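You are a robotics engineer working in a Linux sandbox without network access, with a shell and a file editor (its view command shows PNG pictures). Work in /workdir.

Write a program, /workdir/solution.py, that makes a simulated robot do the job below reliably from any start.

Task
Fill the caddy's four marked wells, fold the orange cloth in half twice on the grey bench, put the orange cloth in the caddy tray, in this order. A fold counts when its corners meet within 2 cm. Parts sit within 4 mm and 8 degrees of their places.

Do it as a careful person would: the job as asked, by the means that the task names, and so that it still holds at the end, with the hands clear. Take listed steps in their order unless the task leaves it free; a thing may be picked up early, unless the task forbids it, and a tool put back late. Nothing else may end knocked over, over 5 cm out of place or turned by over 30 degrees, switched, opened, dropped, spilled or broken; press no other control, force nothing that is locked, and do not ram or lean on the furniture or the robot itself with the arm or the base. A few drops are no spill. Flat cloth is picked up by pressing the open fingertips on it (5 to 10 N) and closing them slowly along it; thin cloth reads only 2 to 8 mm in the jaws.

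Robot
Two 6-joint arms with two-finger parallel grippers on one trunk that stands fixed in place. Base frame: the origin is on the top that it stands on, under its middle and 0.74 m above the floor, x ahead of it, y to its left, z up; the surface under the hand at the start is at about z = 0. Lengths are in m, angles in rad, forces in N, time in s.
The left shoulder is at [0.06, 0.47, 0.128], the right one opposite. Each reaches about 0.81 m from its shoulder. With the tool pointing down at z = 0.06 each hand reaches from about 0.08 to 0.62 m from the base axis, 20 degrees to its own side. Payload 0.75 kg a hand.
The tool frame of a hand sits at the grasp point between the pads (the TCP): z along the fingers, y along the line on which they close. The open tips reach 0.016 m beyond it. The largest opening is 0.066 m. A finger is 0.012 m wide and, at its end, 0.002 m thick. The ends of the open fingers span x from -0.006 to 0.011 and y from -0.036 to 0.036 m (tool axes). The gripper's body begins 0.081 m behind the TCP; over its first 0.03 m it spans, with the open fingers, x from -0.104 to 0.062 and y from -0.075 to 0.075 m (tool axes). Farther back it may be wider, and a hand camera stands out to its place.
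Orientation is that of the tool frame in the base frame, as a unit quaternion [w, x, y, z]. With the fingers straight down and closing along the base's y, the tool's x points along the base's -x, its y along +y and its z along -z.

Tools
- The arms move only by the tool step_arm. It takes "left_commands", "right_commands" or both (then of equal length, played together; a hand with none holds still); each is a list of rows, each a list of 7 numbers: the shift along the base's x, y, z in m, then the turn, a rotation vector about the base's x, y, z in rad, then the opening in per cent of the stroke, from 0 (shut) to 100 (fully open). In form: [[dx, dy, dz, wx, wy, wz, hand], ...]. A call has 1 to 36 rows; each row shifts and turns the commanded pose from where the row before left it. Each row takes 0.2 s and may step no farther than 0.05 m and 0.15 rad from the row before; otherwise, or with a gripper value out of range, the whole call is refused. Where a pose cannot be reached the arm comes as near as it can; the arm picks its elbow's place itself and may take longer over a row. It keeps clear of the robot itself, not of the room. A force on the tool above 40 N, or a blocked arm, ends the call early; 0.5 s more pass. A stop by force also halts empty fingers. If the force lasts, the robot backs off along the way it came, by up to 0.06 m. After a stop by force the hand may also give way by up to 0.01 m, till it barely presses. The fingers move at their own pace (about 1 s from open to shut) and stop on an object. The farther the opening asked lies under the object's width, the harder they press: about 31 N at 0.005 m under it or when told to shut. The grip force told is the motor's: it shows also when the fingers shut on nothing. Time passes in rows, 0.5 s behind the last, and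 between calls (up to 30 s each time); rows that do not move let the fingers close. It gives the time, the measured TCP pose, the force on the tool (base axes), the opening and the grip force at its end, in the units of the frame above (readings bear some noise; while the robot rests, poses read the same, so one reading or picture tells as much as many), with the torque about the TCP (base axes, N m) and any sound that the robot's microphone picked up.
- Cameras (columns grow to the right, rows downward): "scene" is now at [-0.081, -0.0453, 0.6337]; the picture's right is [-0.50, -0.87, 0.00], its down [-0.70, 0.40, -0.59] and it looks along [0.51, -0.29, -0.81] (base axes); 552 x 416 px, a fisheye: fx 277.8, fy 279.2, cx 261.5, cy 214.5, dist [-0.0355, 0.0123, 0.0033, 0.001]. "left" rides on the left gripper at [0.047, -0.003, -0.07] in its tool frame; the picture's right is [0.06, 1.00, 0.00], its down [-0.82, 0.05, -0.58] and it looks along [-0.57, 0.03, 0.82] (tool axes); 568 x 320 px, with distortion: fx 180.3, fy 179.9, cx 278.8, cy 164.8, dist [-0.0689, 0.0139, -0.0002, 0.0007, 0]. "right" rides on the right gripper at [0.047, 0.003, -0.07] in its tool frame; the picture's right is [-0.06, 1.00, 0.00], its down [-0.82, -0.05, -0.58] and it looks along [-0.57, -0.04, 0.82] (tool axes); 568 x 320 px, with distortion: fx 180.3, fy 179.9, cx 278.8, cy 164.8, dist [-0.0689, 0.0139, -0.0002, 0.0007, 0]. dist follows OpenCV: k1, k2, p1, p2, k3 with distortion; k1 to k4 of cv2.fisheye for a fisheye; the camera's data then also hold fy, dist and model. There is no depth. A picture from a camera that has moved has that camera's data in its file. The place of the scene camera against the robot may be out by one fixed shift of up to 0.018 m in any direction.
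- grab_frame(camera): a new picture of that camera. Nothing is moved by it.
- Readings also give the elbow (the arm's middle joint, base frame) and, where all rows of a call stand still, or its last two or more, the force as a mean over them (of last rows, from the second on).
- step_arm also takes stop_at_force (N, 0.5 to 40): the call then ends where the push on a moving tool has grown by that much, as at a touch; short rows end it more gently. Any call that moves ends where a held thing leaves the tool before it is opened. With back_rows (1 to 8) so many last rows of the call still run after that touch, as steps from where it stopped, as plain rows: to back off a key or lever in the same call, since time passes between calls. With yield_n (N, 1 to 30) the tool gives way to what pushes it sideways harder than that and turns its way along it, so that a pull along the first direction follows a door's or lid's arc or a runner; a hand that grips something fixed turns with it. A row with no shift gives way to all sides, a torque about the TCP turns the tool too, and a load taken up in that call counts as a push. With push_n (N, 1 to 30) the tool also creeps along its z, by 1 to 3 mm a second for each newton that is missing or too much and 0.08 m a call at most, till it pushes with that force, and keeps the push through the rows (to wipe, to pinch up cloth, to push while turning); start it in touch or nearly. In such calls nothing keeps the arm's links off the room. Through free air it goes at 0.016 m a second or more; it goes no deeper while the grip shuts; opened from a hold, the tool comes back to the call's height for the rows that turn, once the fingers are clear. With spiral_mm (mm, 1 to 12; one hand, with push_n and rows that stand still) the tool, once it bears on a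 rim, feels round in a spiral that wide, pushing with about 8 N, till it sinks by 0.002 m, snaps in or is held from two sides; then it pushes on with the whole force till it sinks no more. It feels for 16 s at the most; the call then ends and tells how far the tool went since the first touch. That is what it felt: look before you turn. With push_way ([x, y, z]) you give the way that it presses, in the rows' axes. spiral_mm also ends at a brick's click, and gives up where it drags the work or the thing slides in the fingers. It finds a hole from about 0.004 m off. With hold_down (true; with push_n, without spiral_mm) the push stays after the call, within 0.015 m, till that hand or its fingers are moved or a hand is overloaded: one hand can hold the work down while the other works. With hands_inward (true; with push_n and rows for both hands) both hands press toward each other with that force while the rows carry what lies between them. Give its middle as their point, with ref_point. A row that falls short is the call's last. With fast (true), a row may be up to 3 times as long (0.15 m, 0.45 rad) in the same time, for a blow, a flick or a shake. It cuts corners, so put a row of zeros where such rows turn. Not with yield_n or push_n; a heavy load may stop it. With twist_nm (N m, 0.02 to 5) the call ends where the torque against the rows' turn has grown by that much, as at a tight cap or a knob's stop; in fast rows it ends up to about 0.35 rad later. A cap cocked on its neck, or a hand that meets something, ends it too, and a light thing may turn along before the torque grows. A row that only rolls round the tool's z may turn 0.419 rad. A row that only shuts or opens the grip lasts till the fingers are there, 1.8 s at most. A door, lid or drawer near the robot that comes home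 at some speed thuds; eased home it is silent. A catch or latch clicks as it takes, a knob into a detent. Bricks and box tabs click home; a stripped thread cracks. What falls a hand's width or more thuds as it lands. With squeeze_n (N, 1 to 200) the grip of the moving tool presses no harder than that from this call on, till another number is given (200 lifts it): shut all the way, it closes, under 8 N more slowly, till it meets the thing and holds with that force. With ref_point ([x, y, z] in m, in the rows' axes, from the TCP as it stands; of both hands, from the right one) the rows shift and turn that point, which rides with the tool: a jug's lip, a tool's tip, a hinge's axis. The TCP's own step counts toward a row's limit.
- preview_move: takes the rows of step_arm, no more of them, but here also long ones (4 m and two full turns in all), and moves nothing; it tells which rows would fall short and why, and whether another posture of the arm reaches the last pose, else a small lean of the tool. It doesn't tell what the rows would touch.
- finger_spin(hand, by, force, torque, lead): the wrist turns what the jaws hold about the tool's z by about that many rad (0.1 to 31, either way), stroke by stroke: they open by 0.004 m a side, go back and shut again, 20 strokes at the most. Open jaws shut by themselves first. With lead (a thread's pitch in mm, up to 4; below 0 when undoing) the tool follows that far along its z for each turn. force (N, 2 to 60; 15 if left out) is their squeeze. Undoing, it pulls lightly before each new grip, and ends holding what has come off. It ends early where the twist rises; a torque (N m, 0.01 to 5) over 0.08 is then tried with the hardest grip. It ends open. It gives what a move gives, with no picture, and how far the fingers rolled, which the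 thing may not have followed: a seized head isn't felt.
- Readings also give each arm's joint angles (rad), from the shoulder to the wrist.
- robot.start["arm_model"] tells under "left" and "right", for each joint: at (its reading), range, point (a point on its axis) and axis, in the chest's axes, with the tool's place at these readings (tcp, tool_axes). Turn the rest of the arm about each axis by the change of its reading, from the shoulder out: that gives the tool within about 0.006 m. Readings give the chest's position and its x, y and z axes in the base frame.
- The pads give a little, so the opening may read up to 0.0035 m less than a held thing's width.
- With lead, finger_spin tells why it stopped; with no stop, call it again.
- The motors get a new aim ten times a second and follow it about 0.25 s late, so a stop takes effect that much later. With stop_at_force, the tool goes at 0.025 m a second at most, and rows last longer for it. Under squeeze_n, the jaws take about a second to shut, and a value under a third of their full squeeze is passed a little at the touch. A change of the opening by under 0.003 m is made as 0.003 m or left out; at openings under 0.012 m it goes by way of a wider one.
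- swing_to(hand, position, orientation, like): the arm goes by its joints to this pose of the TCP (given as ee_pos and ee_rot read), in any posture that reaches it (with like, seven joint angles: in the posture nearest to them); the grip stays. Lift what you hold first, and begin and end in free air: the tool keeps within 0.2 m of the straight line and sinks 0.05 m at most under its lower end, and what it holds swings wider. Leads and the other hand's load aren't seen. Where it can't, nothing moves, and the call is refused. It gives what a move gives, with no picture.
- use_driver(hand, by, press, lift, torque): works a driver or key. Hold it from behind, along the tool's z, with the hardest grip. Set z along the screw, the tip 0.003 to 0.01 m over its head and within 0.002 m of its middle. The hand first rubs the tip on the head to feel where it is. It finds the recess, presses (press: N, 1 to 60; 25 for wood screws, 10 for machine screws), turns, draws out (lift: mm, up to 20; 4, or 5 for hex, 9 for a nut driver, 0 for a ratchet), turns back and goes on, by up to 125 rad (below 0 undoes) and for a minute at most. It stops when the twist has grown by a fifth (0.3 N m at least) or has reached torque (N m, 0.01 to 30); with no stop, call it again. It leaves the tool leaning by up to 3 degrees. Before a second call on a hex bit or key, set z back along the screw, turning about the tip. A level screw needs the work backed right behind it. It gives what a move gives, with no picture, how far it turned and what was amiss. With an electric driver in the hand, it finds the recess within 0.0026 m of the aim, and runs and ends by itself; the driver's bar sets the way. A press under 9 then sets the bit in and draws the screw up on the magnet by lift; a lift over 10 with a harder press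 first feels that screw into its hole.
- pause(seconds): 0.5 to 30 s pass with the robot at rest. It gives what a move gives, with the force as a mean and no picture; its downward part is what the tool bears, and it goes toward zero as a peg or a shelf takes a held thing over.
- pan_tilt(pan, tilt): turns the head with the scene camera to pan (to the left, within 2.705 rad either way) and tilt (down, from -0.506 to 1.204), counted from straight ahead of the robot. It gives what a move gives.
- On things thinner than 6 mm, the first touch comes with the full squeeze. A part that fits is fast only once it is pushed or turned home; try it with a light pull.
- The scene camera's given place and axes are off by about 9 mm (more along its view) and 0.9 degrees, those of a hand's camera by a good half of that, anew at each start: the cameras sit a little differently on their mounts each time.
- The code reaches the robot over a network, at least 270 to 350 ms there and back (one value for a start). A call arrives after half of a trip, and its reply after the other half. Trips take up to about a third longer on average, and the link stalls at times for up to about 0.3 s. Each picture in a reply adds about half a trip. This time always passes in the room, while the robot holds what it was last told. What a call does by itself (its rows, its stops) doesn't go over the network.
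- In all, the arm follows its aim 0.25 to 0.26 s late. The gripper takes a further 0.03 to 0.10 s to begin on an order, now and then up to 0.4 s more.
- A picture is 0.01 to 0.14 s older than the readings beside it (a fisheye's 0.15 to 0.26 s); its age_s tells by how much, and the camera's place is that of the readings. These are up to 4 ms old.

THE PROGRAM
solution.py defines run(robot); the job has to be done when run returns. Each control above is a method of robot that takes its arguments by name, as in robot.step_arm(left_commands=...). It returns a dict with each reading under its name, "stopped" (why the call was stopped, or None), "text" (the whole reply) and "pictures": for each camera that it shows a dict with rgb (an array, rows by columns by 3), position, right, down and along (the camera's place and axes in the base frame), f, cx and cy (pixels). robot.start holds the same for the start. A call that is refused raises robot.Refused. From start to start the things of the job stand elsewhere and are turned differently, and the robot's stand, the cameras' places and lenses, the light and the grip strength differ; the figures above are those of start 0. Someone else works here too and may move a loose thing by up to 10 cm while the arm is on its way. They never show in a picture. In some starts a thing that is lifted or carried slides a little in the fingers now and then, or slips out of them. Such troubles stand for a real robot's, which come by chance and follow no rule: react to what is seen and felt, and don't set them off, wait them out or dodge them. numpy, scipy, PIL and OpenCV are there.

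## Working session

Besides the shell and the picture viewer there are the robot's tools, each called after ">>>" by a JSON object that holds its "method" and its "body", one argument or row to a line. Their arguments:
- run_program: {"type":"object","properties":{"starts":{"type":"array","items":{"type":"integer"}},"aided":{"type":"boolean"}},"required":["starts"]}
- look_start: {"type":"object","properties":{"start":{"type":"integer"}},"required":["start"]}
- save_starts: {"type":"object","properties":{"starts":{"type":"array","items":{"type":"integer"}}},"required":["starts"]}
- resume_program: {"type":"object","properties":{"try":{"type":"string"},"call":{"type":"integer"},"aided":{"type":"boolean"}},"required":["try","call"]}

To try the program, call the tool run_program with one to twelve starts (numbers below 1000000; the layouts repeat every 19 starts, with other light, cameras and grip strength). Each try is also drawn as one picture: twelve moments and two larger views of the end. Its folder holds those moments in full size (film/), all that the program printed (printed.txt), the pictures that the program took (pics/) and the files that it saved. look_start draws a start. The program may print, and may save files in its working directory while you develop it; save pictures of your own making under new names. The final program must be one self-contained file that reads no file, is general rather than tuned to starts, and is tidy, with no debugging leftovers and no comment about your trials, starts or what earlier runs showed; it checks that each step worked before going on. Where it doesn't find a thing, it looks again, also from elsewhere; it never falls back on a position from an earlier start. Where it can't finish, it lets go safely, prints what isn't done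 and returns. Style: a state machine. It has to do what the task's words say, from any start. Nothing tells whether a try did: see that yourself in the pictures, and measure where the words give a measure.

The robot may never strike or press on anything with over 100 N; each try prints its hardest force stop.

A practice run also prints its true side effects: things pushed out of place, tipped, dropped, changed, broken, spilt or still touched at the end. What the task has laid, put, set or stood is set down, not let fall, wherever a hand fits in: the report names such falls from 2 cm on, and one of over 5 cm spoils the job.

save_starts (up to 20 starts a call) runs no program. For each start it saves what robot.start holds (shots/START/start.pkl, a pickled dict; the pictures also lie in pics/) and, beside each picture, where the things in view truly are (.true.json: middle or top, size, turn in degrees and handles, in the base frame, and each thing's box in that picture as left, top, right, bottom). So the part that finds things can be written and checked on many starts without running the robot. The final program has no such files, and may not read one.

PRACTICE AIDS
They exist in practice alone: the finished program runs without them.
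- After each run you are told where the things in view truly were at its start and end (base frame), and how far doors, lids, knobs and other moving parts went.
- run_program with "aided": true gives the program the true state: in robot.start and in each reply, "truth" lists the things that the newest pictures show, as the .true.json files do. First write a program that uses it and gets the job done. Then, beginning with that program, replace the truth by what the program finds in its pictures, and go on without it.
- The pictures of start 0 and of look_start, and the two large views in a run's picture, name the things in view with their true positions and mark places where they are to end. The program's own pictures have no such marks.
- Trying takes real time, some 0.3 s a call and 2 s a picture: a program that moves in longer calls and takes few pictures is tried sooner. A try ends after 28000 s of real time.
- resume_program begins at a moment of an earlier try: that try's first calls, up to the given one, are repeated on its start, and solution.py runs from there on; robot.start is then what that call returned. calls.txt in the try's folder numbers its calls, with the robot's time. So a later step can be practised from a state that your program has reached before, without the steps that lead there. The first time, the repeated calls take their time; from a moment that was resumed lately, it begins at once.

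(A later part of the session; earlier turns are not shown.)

View /workdir/runs/032_start7/film.png

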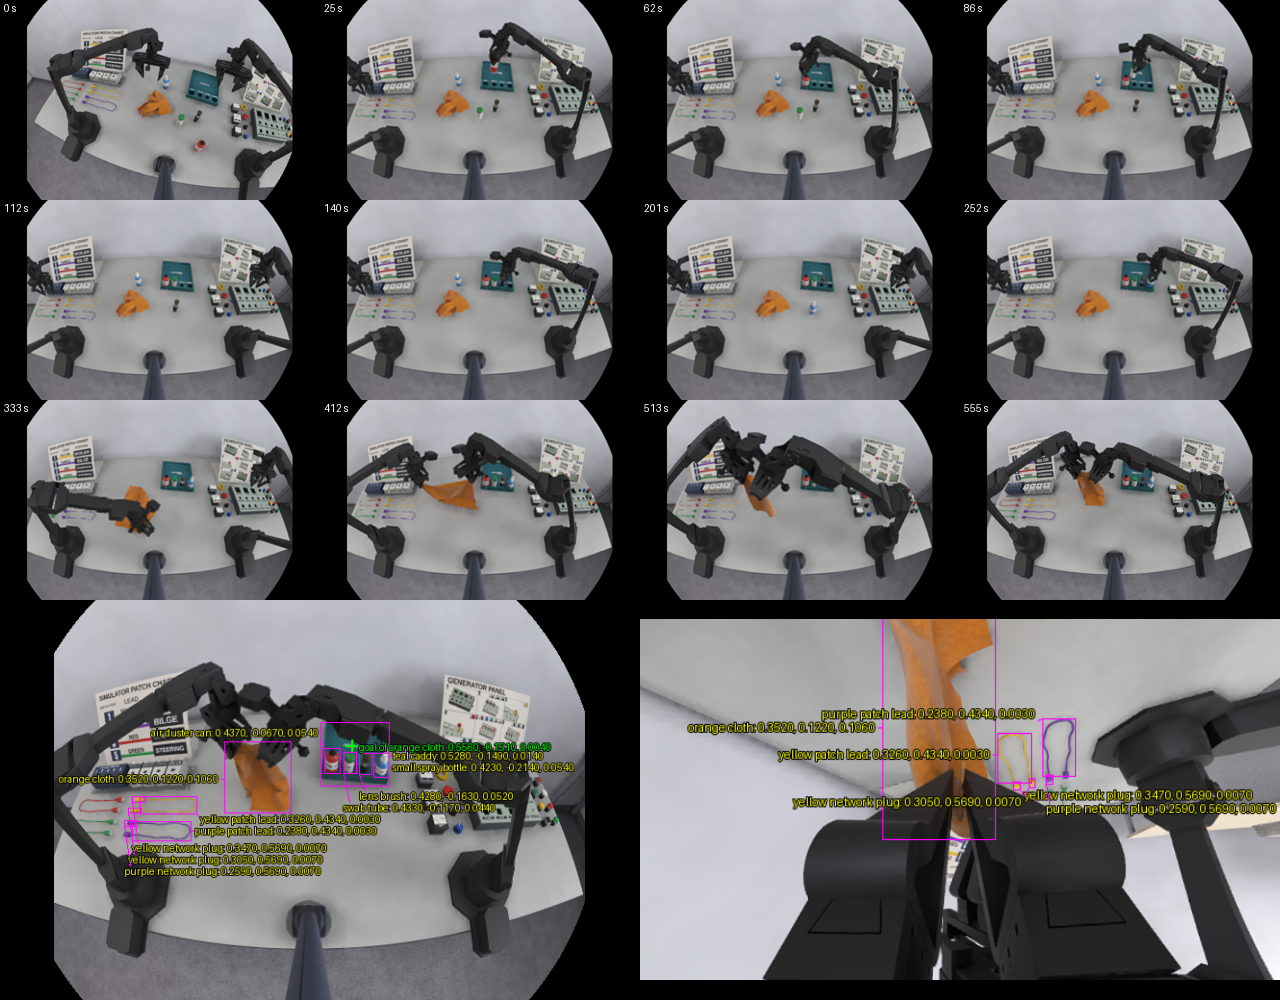

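```bash
cd /workdir; cat dev/x_cr.py | cut -c1-200; for r in 024 025 026; do echo == $r; grep -E " T |PINCH" runs/${r}_start5/log.txt | cut -c1-120 | head -24; done
```

```text
def own(): return np.array(truth()["own_corners"])
class X(Job):
    def trial(self):
        arms = self.arms; arms.head(0.25, 1.05); arms.look("scene")
        c = own(); mid = level(c.mean(0))
        i = min(range(4), key=lambda i: (c[i] + c[(i + 1) % 4])[0]); j = (i + 1) % 4
        near = dict(zip(HANDS, sorted((i, j), key=lambda k: -c[k][1]))); far = {h: (near[other_hand(h)] + 2) % 4 for h in HANDS}
        s = unit(level(c[near["left"]] - c[near["right"]])); f = np.cross(s, UP); F = bearing(f)
        sign = dict(left=1, right=-1)
        plans = self.sight({h: Pinch(0, Corner(1, level(c[near[h]]), unit(f - sign[h] * s)), tool_axes(F - sign[h] * np.pi / 2, 0.15)) for h in HANDS})
        spots = {h: plans[h].corner.tip + level(c[far[h]] - c[near[h]]) / 2 - sign[h] * V["lat"] * s for h in HANDS}
        goals = {h: spots[h] - plans[h].axes @ TIP + 0.009 * UP for h in HANDS}
        arms.opening.update({h: V["jaws"] for h in HANDS})
        arms.move({h: [(goals[h] + 0.025 * UP, plans[h].axes), (goals[h], plans[h].axes)] for h in HANDS}, 0.02, 1.0)
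        arms.settle(goals, np.zeros(3), np.array([0.002, 0.002, 0.006]))
        arms.touch(HANDS, V["force"]); [snap(arms.look(h), "w") for h in HANDS]; c = own()
        for h in HANDS: log("R touch", h, np.round(1000 * (arms.point(h, TIP) - spots[h]) @ np.array([f, s, UP]).T))
        for ramp in ((*np.linspace(V["jaws"], 0.012, 8)[1:], 0.0), (0.0,), (0.0,)):
            try: arms.press({h: ramp for h in HANDS}, V["force"]); break
            except Setback: pass
        [snap(arms.look(h), "w") for h in HANDS]; d = own()
        for h in HANDS: log("R closed", h, "near in", round(1000 * (d - c)[near[h]] @ f), "far in", -round(1000 * (d - c)[far[h]] @ f), arms.gap(h), arms.squeeze(h), np.round(1000 * (arms.point(h, TIP
        def rep(tag):
            d = own(); m = (arms.point("left", TIP) + arms.point("right", TIP)) / 2
            log("R", tag, "tipz", round(1000 * m[2]), *[f"{h} near {np.round(1000 * np.array([(d[near[h]] - m) @ f, sign[h] * (d[near[h]] - m) @ s, d[near[h]][2]])).astype(int)} far {np.round(1000 * n
        def go(stations, step, **k):
            paths = {h: [] for h in HANDS}
            for x, z, roll in stations:
                for h in HANDS:
                    axes = turn(-roll * s) @ turn(sign[h] * V["steer"] * UP) @ plans[h].axes
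                    paths[h].append((spots[h] + x * f + z * UP - axes @ TIP, axes))
            arms.move(paths, step, **k)
        arms.shift({h: 0.04 * UP for h in HANDS}, 0.015); rep("lifted")
        go([(0.02, 0.1, 0), (0.08, 0.15, 0)], 0.02, trust=1.0, rest=3); rep("hang"); [snap(arms.look(h), "w") for h in HANDS]
        H = 0.137 - V["jaws"] / 2 + 0.003
        go([(0.08, H + 0.005, 0), (0.01, H - 0.012, 0)], 0.015, trust=1.0); rep("brush")
        go([(-0.04, 0.7 * H, 0.3 * V["roll"]), (-0.09, 0.035, V["roll"]), (-0.115, 0.012, V["roll"])], 0.015, trust=1.0); rep("down"); [snap(arms.look(h), "w") for h in HANDS]
        arms.grip({h: 0.025 for h in HANDS}, 3); rep("open")
        arms.shift({h: 0.025 * UP - 0.03 * f for h in HANDS}, 0.015); arms.shift({h: 0.06 * UP + 0.06 * f for h in HANDS}, 0.03); rep("FREE"); T("free")
        for h in HANDS: snap(arms.look(h), "w")
def run(robot):
    X(Spy(robot)).trial()
== 024
#15 T closed 0.91 0.021 [258 348  15] [126 123   7] [321 -30   6] [461 195  21] meet []
#16 T lifted 0.86 0.05 [256 342  46] [139 109  21] [322 -29   7] [457 199  21] meet []
#16 PINCH left 0.0026 11.8
#17 PINCH right 0.0017 7.5
== 025
#15 T closed 0.94 0.021 [261 342  14] [125 111   2] [327 -29   6] [463 198  21] meet []
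#18 T lifted 0.87 0.046 [265 336  46] [138  95  15] [327 -29   8] [463 198  21] meet []
#18 PINCH left 0.0029 33.3
#19 PINCH right 0.0026 9.1
== 026
```

```bash
cd /workdir && wc -l dev/*.py && cat dev/p9_fold.py
```

```text
    28 dev/e1.py
    33 dev/e2.py
   116 dev/lib0.py
   230 dev/p1_base.py
   338 dev/p2_vision.py
   207 dev/p3_arms.py
    68 dev/p4_parts.py
   131 dev/p5_cloth.py
    46 dev/p7_dbg.py
   424 dev/p8_job.py
   370 dev/p9_fold.py
    42 dev/x_cr.py
    15 dev/x_drop.py
   223 dev/x_fold.py
    26 dev/x_lay.py
    63 dev/x_pinch.py
    56 dev/x_rel.py
     9 dev/x_res.py
  2425 total
# ---------------------------------------------------------------- the cloth's part of the job

AHEAD, LEFT = way(0.0), way(np.pi / 2)
NEAR, FAR = 0.15, 0.62      # the ends of the lane along which the cloth is worked
# Ways of the fingertips that hold the cloth, as x and height: to hang it up, to lay its lower half down
# away from the robot, to come back over that half, and to lay all of it down toward the robot.
HANG = ((0.19, 0.31), (0.19, 0.29))
TRAIL = ((0.19, 0.27), (0.25, 0.24), (0.34, 0.215), (0.44, 0.125), (0.47, 0.11))
RETURN = ((0.43, 0.125), (0.38, 0.1), (0.35, 0.055))
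SPREAD = ((0.54, 0.31), (0.54, 0.27), (0.42, 0.22), (0.26, 0.06), (0.21, 0.02), (0.205, 0.012))
CLOSING = np.array([0.056, 0.049, 0.042, 0.035, 0.028, 0.02, 0.012, 0.0])       # openings of a pinch, row by row
CLOTH_TRIES = 14

Lead = namedtuple("Lead", "edge goal facing depth")     # to bring the edge of a folded cloth to a goal, facing a way


class Job(Wells):

    def __init__(self, robot):
        super().__init__(robot)
        self.tilts = {hand: [] for hand in HANDS}
        self.drift = np.zeros(3)        # where the hands find the cloth against where the scene camera has it
        self.lane = None
        self.outline = self.plans = self.lead = self.hold = self.targets = None
        self.creases = []               # for each fold made, the way that its crease faces
        self.drags = []                 # from where to where corners have been dragged

    # ------------------------------------------------------------ shared steps

    def see_cloth(self):
        """Takes the cloth's outline from the scene camera, and finds the strip of bench that has most room for it."""
        view = self.overview()
        self.map_clutter(view, but_cloth=True)
        view.free = ~np.any([part.cover(view, pose, 0.01) for part, pose in self.parts.items()], 0)
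        view.origin = view.origin + self.drift
        self.outline = Outline(view, np.array([0.36, 0.12, 0.0]), 0.36, 0.002)
        show(self.outline, self.outline.corners(), name="s")  #D
        self.clutter[:, :2] += self.drift[:2]
        self.place_caddy(Caddy(self.caddy.origin + self.drift, self.caddy.axes))
        obstacles = self.obstacles()
        beside = obstacles[(obstacles[:, 0] > 0.15) & (obstacles[:, 0] < 0.54)]
        ys = np.arange(0.0, 0.17, 0.005)
        room = (np.abs(beside[:, 1] - ys[:, None]) - beside[:, 2]).min(1)
        self.lane = ys[np.argmax(np.minimum(room, 0.2) - 0.01 * ys)]
        log("lane", self.lane, room.max(), self.drift)  #D

    def see_corner(self, hand, corner, reach):
        """The corner as a hand's camera shows it, within reach of where it was expected."""
        outline = Outline(self.arms.look(hand), corner.tip, 0.11, 0.001)
        found = [c for c in outline.corners(0.035)
                 if np.linalg.norm(c.tip - corner.tip) < reach and c.inward @ corner.inward > 0.7]
        show(outline, found, [corner.tip], "h")  #D
        if not found:
            raise Setback("the cloth's corner is not where it was")
        return max(found, key=lambda c: c.score - np.linalg.norm(c.tip - corner.tip) / reach)

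    def sight(self, plans):
        """Looks at each hand's corner from two heights. How the corner seems to shift tells how the hand truly leans."""
        arms, paths, sighted = self.arms, {}, {}
        for hand, plan in plans.items():
            arms.opening[hand] = STROKE
            goal = (pinch_at(plan.corner, plan.axes) + 0.1 * plan.axes[:, 2] / plan.axes[2, 2], plan.axes)
            poses = route(hand, arms.pose[hand], goal, hand_points(STROKE), self.obstacles())
            paths[hand] = poses + poses[-1:] * (4 - len(poses))
        arms.move(paths, 0.045)
        far = {hand: (self.see_corner(hand, plan.corner, 0.05), arms.pose[hand][0][2]) for hand, plan in plans.items()}
        axes = {hand: turn(np.cross(plan.corner.inward, far[hand][0].inward) * (len(self.creases) == 0)) @ plan.axes
                for hand, plan in plans.items()}
        arms.move({hand: [(pinch_at(far[hand][0], axes[hand]) + 0.025 * UP, axes[hand])] for hand in plans}, 0.025, 1.0)
        for hand, (before, height) in far.items():
            corner = self.see_corner(hand, before, 0.02)
            slope = (before.tip - corner.tip) / (height - arms.pose[hand][0][2])
            across = axes[hand][:, 1] @ turn(outward(hand, corner.tip) * UP)
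            if min(before.score, corner.score) > 0.4 and np.linalg.norm(slope) < 0.15:
                self.tilts[hand].append((across, slope @ axes[hand][:, 1]))
            tilt = self.tilt(hand, corner.tip, axes[hand])
            log("corner", hand, round(before.score, 2), round(corner.score, 2), corner.tip, "off", (1000 * (corner.tip - plans[hand].corner.tip)).round(), "vis %.1f used %.1f" % (np.degrees(slope @ axes[hand][:, 1]), np.degrees(tilt @ axes[hand][:, 1])), "true", near_truth(corner.tip))  #D
            corner = corner._replace(tip=corner.tip - 0.025 * tilt)
            sighted[hand] = Pinch(plans[hand].cost, corner, turn(np.cross(tilt, UP)) @ axes[hand])
        self.drift += 0.5 * np.mean([sighted[hand].corner.tip - plans[hand].corner.tip for hand in plans], 0)
        return sighted

    def tilt(self, hand, point, axes):
        """How a hand truly leans along the line of its jaws, from its sightings; later ones count more."""
        rows = np.array([np.r_[across[:2], slope] for across, slope in self.tilts[hand]]).reshape(-1, 3)
        rows = np.vstack([rows * 0.7 ** np.arange(len(rows))[::-1, None], 0.15 * np.eye(2, 3)])
        across = axes[:, 1] @ turn(outward(hand, point) * UP)
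        return np.linalg.lstsq(rows[:, :2], rows[:, 2], rcond=None)[0] @ across[:2] * axes[:, 1]

    def pinch(self, poses, advances):
        """Sweeps the cloth up between the fingertips, which advance as they close so as not to squeeze it out."""
        arms = self.arms
        goals = {hand: tcp + 0.007 * UP for hand, (tcp, _) in poses.items()}
        arms.opening.update({hand: JAWS for hand in poses})
        arms.move({hand: [(goals[hand], axes)] for hand, (_, axes) in poses.items()}, 0.01, 1.0)
        arms.settle(goals, np.zeros(3), np.array([0.003, 0.003, 0.006]))
        arms.touch(poses, 7)
        for hand in poses: log("touch", hand, (1000 * (arms.pose[hand][0] - poses[hand][0]) @ poses[hand][1]).round(1))  #D
        for _ in range(4):
            ramp = CLOSING[CLOSING < max(0.004, min(map(arms.gap, poses)) - 0.003)]
            try:
                arms.press({hand: ramp for hand in poses}, 7,
                           shifts={hand: np.outer(ramp < 0.05, advance) / 7 for hand, advance in advances.items()})
                break
            except Setback:
                pass
        for hand in poses: log("closed", hand, (1000 * (arms.pose[hand][0] - poses[hand][0]) @ poses[hand][1]).round(1), arms.gap(hand))  #D

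    def check_hold(self, hands):
        for hand in hands: log("HOLD", hand, self.arms.gap(hand), self.arms.squeeze(hand), near_truth(self.arms.point(hand, TIP)))  #D
        if not all(self.arms.gap(hand) > 0.0006 and self.arms.squeeze(hand) > 2.5 for hand in hands):
            raise Setback("the cloth is not in the fingers")

    def let_go(self, hands):
        self.hold = None
        self.arms.grip({hand: 0.035 for hand in hands}, 3)
        self.arms.shift({hand: 0.06 * UP for hand in hands}, 0.03)

    def slide(self, hand, poses, force):
        """Presses the fingertips on the cloth at the first pose and draws it along through the others."""
        arms = self.arms
        arms.move({hand: [(poses[0][0] + 0.009 * UP, poses[0][1])]}, 0.02, 1.0)
        arms.touch([hand], force)
        height = arms.aim[hand][0][2]
        arms.move({hand: [(level(point, height), axes) for point, axes in poses[1:]]}, 0.015, 0.0,
                  push_n=force, push_way=[0, 0, -1])
        arms.aim[hand] = arms.pose[hand]
        arms.shift({hand: 0.08 * UP}, 0.03)

    def carry_edge(self, stations, step, **options):
        """Takes the edge that both hands hold along the lane, through stations of x and height."""
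        self.arms.move({hand: [(np.array([x, self.lane, z]) + offset - axes @ TIP, axes) for x, z in stations]
                        for hand, (offset, axes) in self.hold.items()}, step, **options)

    # ------------------------------------------------------------ deciding what the cloth needs

    def survey_cloth(self):
        self.tries["cloth"] += 1
        self.see_cloth()
        log("AREA", round(self.outline.area / SIDE ** 2, 2), len(self.creases), [(round(s.flaw, 1), round(1000 * s.span)) for s in self.outline.sides()], [(round(e.flaw, 1), round(np.degrees(bearing(e.out)))) for e in self.outline.hems(9)[:2]]); T("survey")  #D
        if self.tries["cloth"] > CLOTH_TRIES:
            return None
        return (self.judge_open, self.judge_strip, self.judge_square)[len(self.creases)]

    def judge_open(self):
        """A cloth that shows a whole side is taken up by it; any other is dragged open."""
        return self.lift_cloth if any(map(self.can_lift, self.outline.hems())) else self.drag_cloth

    def judge_strip(self):
        """The strip is folded from the end that, facing the robot, has the first crease on the right."""
        sides = self.outline.sides()
        if not sides:
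            return None
        edge = max(sides, key=lambda side: side.out @ np.cross(self.creases[0], UP))
        if self.can_lift(edge):
            return self.lift_cloth
        self.lead = Lead(edge, np.array([0.25, self.lane, 0.0]), -AHEAD, SIDE)
        return self.turn_cloth

    def can_lift(self, edge):
        """Whether both hands can take an edge where it lies; if so, notes how."""
        self.plans = pinch_pair(edge, self.obstacles()) if edge.out[0] < -0.1 else None
        if self.plans: log("PAIR", [(round(p.cost, 1), round(np.degrees(bearing(np.cross(p.axes[:, 1], UP)))), round(np.degrees(lean_of(p.axes)))) for p in self.plans.values()])  #D
        return self.plans is not None

    def judge_square(self):
        """The folded cloth is brought up beside the tray, its last crease first."""
        sides = self.outline.sides()
        if not sides:
            return None
        edge = max(sides, key=lambda side: side.out @ self.creases[1])
        pull = self.caddy.axes[:, 0] * -np.sign(self.caddy.axes[1, 0])
        self.lead = Lead(edge, level(self.caddy.at(Caddy.TRAY)) - 0.17 * pull, pull, SIDE / 2)
        ready = edge.out @ pull > 0.95 and np.linalg.norm(edge.middle - self.lead.goal) < 0.04
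        return self.carry_cloth if ready else self.turn_cloth

    # ------------------------------------------------------------ working the cloth

    def drag_cloth(self):
        """Drags a corner along the bench to an end of the lane, which draws the cloth open."""
        arms, hand, middle, options = self.arms, "left", self.outline.middle, []
        ends = [corner.tip for hem in self.outline.hems() for corner in (hem.left, hem.right)]
        for corner, far in product(self.outline.corners(), (False, True)):
            goal = np.array([FAR, self.lane, 0.0] if far else [NEAR, min(self.lane, 0.06), 0.0])
            gain = np.linalg.norm(goal - middle) - np.linalg.norm(corner.tip - middle)
            out = unit(corner.tip - middle) @ unit(goal - middle)
            useful = not self.drags if far else any(np.allclose(corner.tip, end) for end in ends)
            repeats = sum(np.linalg.norm(np.r_[corner.tip, goal] - drag) < 0.05 for drag in self.drags)
            cost = 2 * (1 - out) ** 2 - 5 * corner.score - 50 * min(gain, 0.15) - 4 * useful + 4 * repeats
            options.append((cost, corner, goal))
        _, corner, goal = min(options, key=first)
        self.drags.append(np.r_[corner.tip, goal])
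        log("DRAG", corner, goal)  #D
        plan = Pinch(0.0, corner, tool_axes(outward(hand, corner.tip)))
        try:
            plan = self.sight({hand: plan})[hand]
        except Setback:
            pass
        spot = plan.corner.tip + 0.018 * plan.corner.inward - plan.axes @ TIP
        arms.opening[hand] = 0.004
        arms.move({hand: [(spot + 0.05 * UP, plan.axes)]}, 0.02, 1.0, rest=4)
        self.slide(hand, [(spot, plan.axes), (goal, plan.axes)], 5)
        return self.survey_cloth

    def turn_cloth(self):
        """Presses the open fingers on the middle of the folded cloth, and slides and turns it as a whole."""
        (edge, goal, facing, depth), obstacles, options = self.lead, self.obstacles(), []
        angle = wrap(bearing(facing) - bearing(edge.out))
        outs = [turn(share * angle * UP) @ edge.out for share in np.linspace(0, 1, 7)]
        spots = np.linspace(edge.middle - depth / 2 * edge.out, goal - depth / 2 * facing, 7)
        for hand, flip, lean in product(HANDS, (np.pi / 2, -np.pi / 2), (0.0, 0.3, -0.3, 0.55, -0.55)):
            poses = []
            for spot, out in zip(spots, outs):
                axes = tool_axes(bearing(out) + flip, lean)
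                axes = turn(np.cross(self.tilt(hand, spot, axes), UP)) @ axes
                poses.append((spot - axes @ TIP, axes))
            spins = np.array([spin_of(hand, pose) for pose in poses])
            costs = [min(room_cost(hand, *pose, obstacles), 20) for pose in poses]
            options.append((max(costs) + np.mean(costs) + 2 * lean ** 2 + 50 * (np.abs(np.diff(spins)).max() > 3), hand, poses))
        cost, hand, poses = min(options, key=first)
        log("TURN", round(np.degrees(angle)), hand, round(cost, 1), spots[0], spots[-1])  #D
        self.arms.opening[hand] = STROKE
        self.travel(hand, (poses[0][0] + 0.06 * UP, poses[0][1]))
        self.slide(hand, poses, 8)
        self.creases = [turn(angle * UP) @ crease for crease in self.creases]
        return self.survey_cloth

    def lift_cloth(self):
        """Pinches both corners of the edge and peels the cloth off the bench."""
        arms, plans = self.arms, self.sight(self.plans)
        T("before")  #D
        insets = {"left": INSET + self.deeper * len(self.creases) + 0.004 * self.tries["layer"], "right": INSET}
        self.pinch({hand: (pinch_at(plan.corner, plan.axes, insets[hand]), plan.axes) for hand, plan in plans.items()},
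                   {hand: self.advance * insets[hand] * plan.corner.inward for hand, plan in plans.items()})
        left, right = (arms.point(hand, TIP) for hand in HANDS)
        square = turn(wrap(np.pi / 2 - bearing(left - right)) * UP)
        peel = 0.035 * UP + 0.025 * square[0]
        arms.shift({hand: peel for hand in HANDS}, 0.015)
        T("peeled"); log("PINCH", round(1000 * np.linalg.norm(left - right)), insets)  #D
        try:
            self.check_hold(HANDS)
            if self.creases:
                self.check_bare("left", plans["left"].corner)
        except Setback:
            arms.shift({hand: 0.008 * UP - peel for hand in HANDS}, 0.015)
            raise
        span = np.linalg.norm(left - right) if self.creases else max(np.linalg.norm(left - right), SIDE - 0.04)
        self.hold = {hand: (side * span / 2 * LEFT, square @ plans[hand].axes) for hand, side in zip(HANDS, (1, -1))}
        self.tries["lay"] = 0
        self.carry_edge([((left[0] + right[0]) / 2 + 0.06, 0.18)], 0.025)
        return self.lay_half

    def check_bare(self, hand, corner):
        """Looks whether a layer has stayed behind where a corner was taken up."""
        view = self.arms.look(hand)
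        snap(view, "w")  #D
        spots = view.project(corner.tip + np.linspace(0.008, 0.022, 8)[:, None] * corner.inward)
        log("BARE", view.holds(view.mask("orange") & view.free, spots).mean(), view.holds(view.free, spots).mean())  #D
        if view.holds(view.mask("orange") & view.free, spots).mean() > 0.5:
            self.tries["layer"] += 1
            raise Setback("a layer of the cloth has stayed behind")

    def lay_half(self):
        """Lays the hanging cloth's lower half face down, and looks whether its corners have come to lie flat."""
        arms = self.arms
        self.tries["lay"] += 1
        self.targets = None
        self.carry_edge(HANG, 0.035, rest=6)
        self.check_hold(HANDS)
        T("hang")  #D
        self.carry_edge(TRAIL + RETURN, 0.02)
        T("short")  #D
        try:
            self.targets = {hand: self.see_corner(hand, Corner(1.0, level(arms.point(hand, TIP)) - 0.04 * AHEAD,
                                                               unit(AHEAD - unit(offset))), 0.06)
                            for hand, (offset, _) in self.hold.items()}
            span = np.linalg.norm(self.targets["left"].tip - self.targets["right"].tip)
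            log("LOWER", round(1000 * span), [(round(c.score, 2), near_truth(c.tip)) for c in self.targets.values()])  #D
            if abs(span - SIDE / 2 ** len(self.creases)) < 0.018 and min(c.score for c in self.targets.values()) > 0.18:
                return self.close_fold
        except Setback:
            pass
        if self.creases and self.tries["lay"] >= 3 and self.targets: return self.close_fold  #D
        self.carry_edge(RETURN[::-1], 0.03)
        return self.lay_half if self.tries["lay"] < 3 else self.spread_cloth

    def spread_cloth(self):
        """Lays all of the hanging cloth down toward the robot."""
        self.carry_edge(SPREAD[:1], 0.035, rest=6)
        self.carry_edge(SPREAD[1:], 0.02)
        self.let_go(HANDS)
        return self.survey_cloth

    def close_fold(self):
        """Sets the held corners down on those of the lower half."""
        arms = self.arms
        left, right = self.targets["left"].tip, self.targets["right"].tip
        along, span = unit(left - right), 2 * self.hold["left"][0][1]
        slack = max(np.linalg.norm(left - right) - span - 0.004, 0.016)
        share = 0.4 if self.creases else 0.5
        inward = self.short * np.cross(along, UP)
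        spots = {"left": left + inward - share * slack * along, "right": right + inward + (1 - share) * slack * along}
        arms.move({hand: [(spots[hand] + lift - axes @ TIP, axes) for lift in (0.03 * UP + inward, 0.012 * UP)]
                   for hand, (_, axes) in self.hold.items()}, 0.01, 1.0)
        arms.settle({hand: spots[hand] + 0.012 * UP for hand in HANDS}, TIP, np.array([0.002, 0.002, 0.004]))
        T("down"); log("  tips", [arms.point(h, TIP) for h in HANDS], [arms.gap(h) for h in HANDS], [c.tip for c in self.targets.values()])  #D
        self.let_go(HANDS)
        for h in HANDS: snap(arms.look(h), "w")  #D
        self.creases.append(AHEAD)
        T("FOLD%d" % len(self.creases))  #D
        return self.survey_cloth

    short, deeper, advance = 0.009, 0.006, 1.0

    def carry_cloth(self):
        """Pinches the folded cloth's spine and draws it over the tray's wall."""
        arms, hand, edge, pull = self.arms, "right", self.lead.edge, self.lead.facing
        tray, obstacles = level(self.caddy.at(Caddy.TRAY)), self.obstacles()
        middle, end = edge.middle, tray + 0.06 * pull
        cost, flip, lean = min((2 * lean ** 2 + sum(
            room_cost(hand, spot - axes @ TIP, axes, obstacles[obstacles[:, 3] > 0.03]) for spot in (middle, end)), flip, lean)
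            for flip, lean in product((np.pi / 2, -np.pi / 2), (0.0, 0.2, -0.2, 0.4, -0.4, 0.6))
            for axes in [tool_axes(bearing(pull) + flip, lean)])
        log("CARRY", tray, pull, cost, flip, lean)  #D
        axes = tool_axes(bearing(edge.out) + flip, lean)
        arms.opening[hand] = STROKE
        self.travel(hand, (middle + 0.08 * axes[:, 2] / axes[2, 2] - axes @ TIP, axes))
        outline = Outline(arms.look(hand), middle, 0.16, 0.001)
        show(outline, outline.corners(), [middle], "h")  #D
        near = outline.points[outline.seen & (np.abs(np.cross(edge.out, outline.points - middle)[:, 2]) < 0.03)]
        middle = middle + ((near - middle) @ edge.out).max() * edge.out
        axes = turn(np.cross(self.tilt(hand, middle, axes), UP)) @ axes
        T("before")  #D
        self.pinch({hand: (middle - 0.012 * edge.out - axes @ TIP, axes)}, {})
        arms.shift({hand: 0.035 * UP}, 0.015)
        self.check_hold([hand])
        axes = turn(wrap(bearing(pull) - bearing(edge.out)) * UP) @ axes
        for point in (tray - 0.12 * pull + 0.05 * UP, tray + 0.05 * UP, end + 0.035 * UP, end + 0.018 * UP):
            arms.move({hand: [(point - axes @ TIP, axes)]}, 0.012, 1.0)
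            snap(arms.look("scene"), "v"); T("carry")  #D
        self.let_go([hand])
        snap(arms.look(hand), "w")  #D
        snap(self.overview(), "v"); T("END")  #D
        return None

    def free_cloth(self):
        """Lays down whatever of the cloth is still held, and lets go."""
        hanging, self.tries["lay"] = self.hold and self.tries["lay"] < 9, 9
        if hanging:
            return self.spread_cloth
        self.let_go(HANDS)
        return self.survey_cloth

    def run(self, state=None):
        state = state or self.survey
        began = time.time()  #D
        while state and self.tries["setback"] < 6:
            if time.time() - began > 2100: break  #D
            log("== STATE", state.__name__, self.arms.reply["t"], self.move and self.move.part.name)  #D
            try:
                state = state()
            except Setback as setback:
                log("SETBACK", setback)  #D
                self.tries["setback"] += 1
                state = self.free_cloth if self.tries["cloth"] else self.recover


def run(robot):
    robot = Spy(robot)  #D
    Job(robot).run()
```

```bash
cd /workdir && cat dev/p5_cloth.py
```

```text
# ---------------------------------------------------------------- the cloth

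SIDE = 0.275                # length of the cloth's edges
INSET = 0.019               # a corner is pinched this far in along its diagonal
JAWS = 0.063                # opening at which a pinch begins

Corner = namedtuple("Corner", "score tip inward")
Edge = namedtuple("Edge", "flaw left right middle span out")      # its corners as one sees them from outside
Pinch = namedtuple("Pinch", "cost corner axes")


def fit_line(points):
    """The middle of the points, their direction from the first to the last, and how far they stray from it."""
    middle = points.mean(0)
    _, spread, axes = np.linalg.svd(points - middle, full_matrices=False)
    return middle, axes[0] * np.sign(axes[0] @ (points[-1] - points[0])), spread[1] / np.sqrt(len(points))


def crossing(a, along_a, b, along_b):
    return a + along_a * np.cross(b - a, along_b)[2] / (np.cross(along_a, along_b)[2] + 1e-12)


class Outline:
    """The cloth's outline on the bench as one picture shows it, counter-clockwise in even steps."""

    STEP = 0.002

    def __init__(self, view, middle, half, cell):
        self.plan = plan = Plan(middle, half, cell, 0.002)
        orange = np.uint8(plan.lay(view, view.mask("orange", 1.2) & view.free) > 0.5)
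        contours = cv2.findContours(orange, cv2.RETR_EXTERNAL, cv2.CHAIN_APPROX_NONE)[0]
        contour = max(contours, key=cv2.contourArea, default=np.zeros((1, 1, 2), np.int32))
        self.area = cv2.contourArea(contour) * cell ** 2
        if self.area < 3e-4:
            raise Setback("the cloth is not in sight")
        points = gaussian_filter1d(plan.place(contour[::-1, 0]), 1.0, axis=0, mode="wrap")
        length = np.r_[0, np.cumsum(np.linalg.norm(np.diff(points, axis=0), axis=1))]
        steps = np.arange(0, length[-1], self.STEP)
        self.points = np.c_[np.interp(steps, length, points[:, 0]), np.interp(steps, length, points[:, 1]), 0 * steps]
        clear = cv2.erode(np.uint8(view.free), np.ones((7, 7), np.uint8), borderValue=0)
        self.seen = view.holds(clear, view.project(self.points))
        self.seen &= np.abs(self.points - middle)[:, :2].max(1) < half - 3 * cell
        self.middle = level(plan.place(np.argwhere(plan.fill(self.points))[:, ::-1].mean(0)))
        self.view = view  #D

    def arm(self, index, side, length):
        """The outline that leads off a point to one side, as far as it is seen."""
        indices = (index + side * np.arange(2, int(length / self.STEP))) % len(self.points)
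        return self.points[indices[np.cumprod(self.seen[indices]) > 0]]

    def corners(self, length=0.045):
        """The outline's tips, in its order; the score is near 1 for a sharp right angle between straight edges."""
        ahead, behind = (unit(np.roll(self.points, shift, axis=0) - self.points) for shift in (-7, 7))
        bend = np.arctan2(np.cross(-behind, ahead)[:, 2], (-behind * ahead).sum(1))
        corners = []
        for index in np.flatnonzero((bend > 0.6) & (bend == maximum_filter1d(bend, 13, mode="wrap")) & self.seen):
            arms = [self.arm(index, side, length) for side in (1, -1)]
            if min(map(len, arms)) < 6:
                continue
            (a, along_a, stray_a), (b, along_b, stray_b) = map(fit_line, arms)
            tip, angle = crossing(a, along_a, b, along_b), np.arccos(np.clip(along_a @ along_b, -1, 1))
            blunt = np.linalg.norm(tip - self.points[index])
            flaws = np.array([(angle - 1.53) / 0.3, stray_a / 0.002, stray_b / 0.002, blunt / 0.007])
            tip = tip if blunt < 0.006 else self.points[index]
            corners.append(Corner(1 / (1 + flaws @ flaws), tip, unit(along_a + along_b)))
        return corners

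    def edge(self, left, right):
        """The outline from one corner to another; the flaw is near 0 for a straight edge between square corners."""
        start, end = (np.linalg.norm(self.points - corner.tip, axis=1).argmin() for corner in (left, right))
        points = np.roll(self.points, -start, axis=0)[:(end - start) % len(self.points) + 1]
        along = unit(right.tip - left.tip)
        out = np.cross(along, UP)
        bow = np.abs((points - left.tip) @ out).max()
        slants = np.arccos(np.clip([along @ left.inward, -along @ right.inward], -1, 1))
        flaw = (bow / 0.015) ** 2 + (((slants - 0.75) / 0.25) ** 2).sum() + 0.3 * (1 / left.score + 1 / right.score - 2)
        return Edge(flaw, left, right, (left.tip + right.tip) / 2, np.linalg.norm(right.tip - left.tip), out)

    def hems(self, limit=3.5):
        """The edges that seem to be a whole side of the cloth, best first. Ripples shorten an opened cloth's sides."""
        edges = [self.edge(*pair) for pair in permutations(self.corners(), 2)]
        slack = 0.03 if self.area > 0.75 * SIDE ** 2 else 0.018
        edges = [edge._replace(flaw=edge.flaw + max((edge.span - SIDE) / 0.015, (SIDE - edge.span) / slack) ** 2)
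                 for edge in edges]
        return sorted((edge for edge in edges if edge.flaw < limit), key=first)

    def sides(self):
        """The edges of the largest figure with four of the corners, or none."""
        figures = combinations(self.corners(), 4)
        best = max(figures, key=lambda c: np.cross(c[2].tip - c[0].tip, c[3].tip - c[1].tip)[2], default=())
        return [self.edge(*pair) for pair in zip(best, best[1:] + best[:1])]


def pinch_at(corner, axes, inset=INSET):
    """The TCP that has the fingertips on the bench at a corner, equally far from its two edges.

    An upright finger meets the cloth with its inner edge, a leaning one stands on its outer edge."""
    jaws = unit(level(axes[:, 1]))
    toe = TIP + [np.interp(-axes[2, 0], (0.0, 0.25), (-0.005, 0.005)), 0, 0]
    return corner.tip + inset * (corner.inward + (jaws @ corner.inward) * jaws) - axes @ toe


def room_cost(hand, tcp, axes, obstacles):
    """Lower for more room round the open hand and a more natural posture; infinite where it cannot be done."""
    if not (reachable(hand, tcp, axes, 0.58) and reachable(hand, tcp + 0.03 * UP, axes)):
        return np.inf
    near = np.vstack([obstacles[np.linalg.norm(obstacles[:, :2] - tcp[:2], axis=1) < 0.22], POLE])
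    room = clearance(tcp + hand_points(STROKE) @ axes.T, near)
    return 0.3 * spin_of(hand, (tcp, axes)) ** 2 + max(0.0, 0.02 - room) ** 2 / 1e-4 if room > 0.003 else np.inf


def pinches(hand, corner, obstacles):
    """The ways to pinch a corner, cheapest first: the camera over its tip, and both fingertips on the bench."""
    options = []
    for skew, lean in product((0.0, 0.2, -0.2), (0.0, 0.15, -0.15, 0.3, -0.3, 0.45, 0.6)):
        axes = tool_axes(bearing(corner.inward) + skew, lean)
        tcp = pinch_at(corner, axes)
        strain = 0.0 if reachable(hand, np.array([0.36, tcp[1], 0.1]), axes) else 0.5
        cost = 10 * skew ** 2 + 3 * lean ** 2 + strain + room_cost(hand, tcp, axes, obstacles)
        if np.isfinite(cost):
            options.append(Pinch(cost, corner, axes))
    return sorted(options, key=first)


def pinch_pair(edge, obstacles):
    """Pinches for both hands at an edge's corners, or None."""
    options = pinches("left", edge.left, obstacles), pinches("right", edge.right, obstacles)
    for pair in sorted(product(*options), key=lambda pair: pair[0].cost + pair[1].cost):
        if pair[0].cost + pair[1].cost < 6 and apart(*((pinch_at(plan.corner, plan.axes), plan.axes) for plan in pair)):
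            return dict(zip(HANDS, pair))
    return None
```

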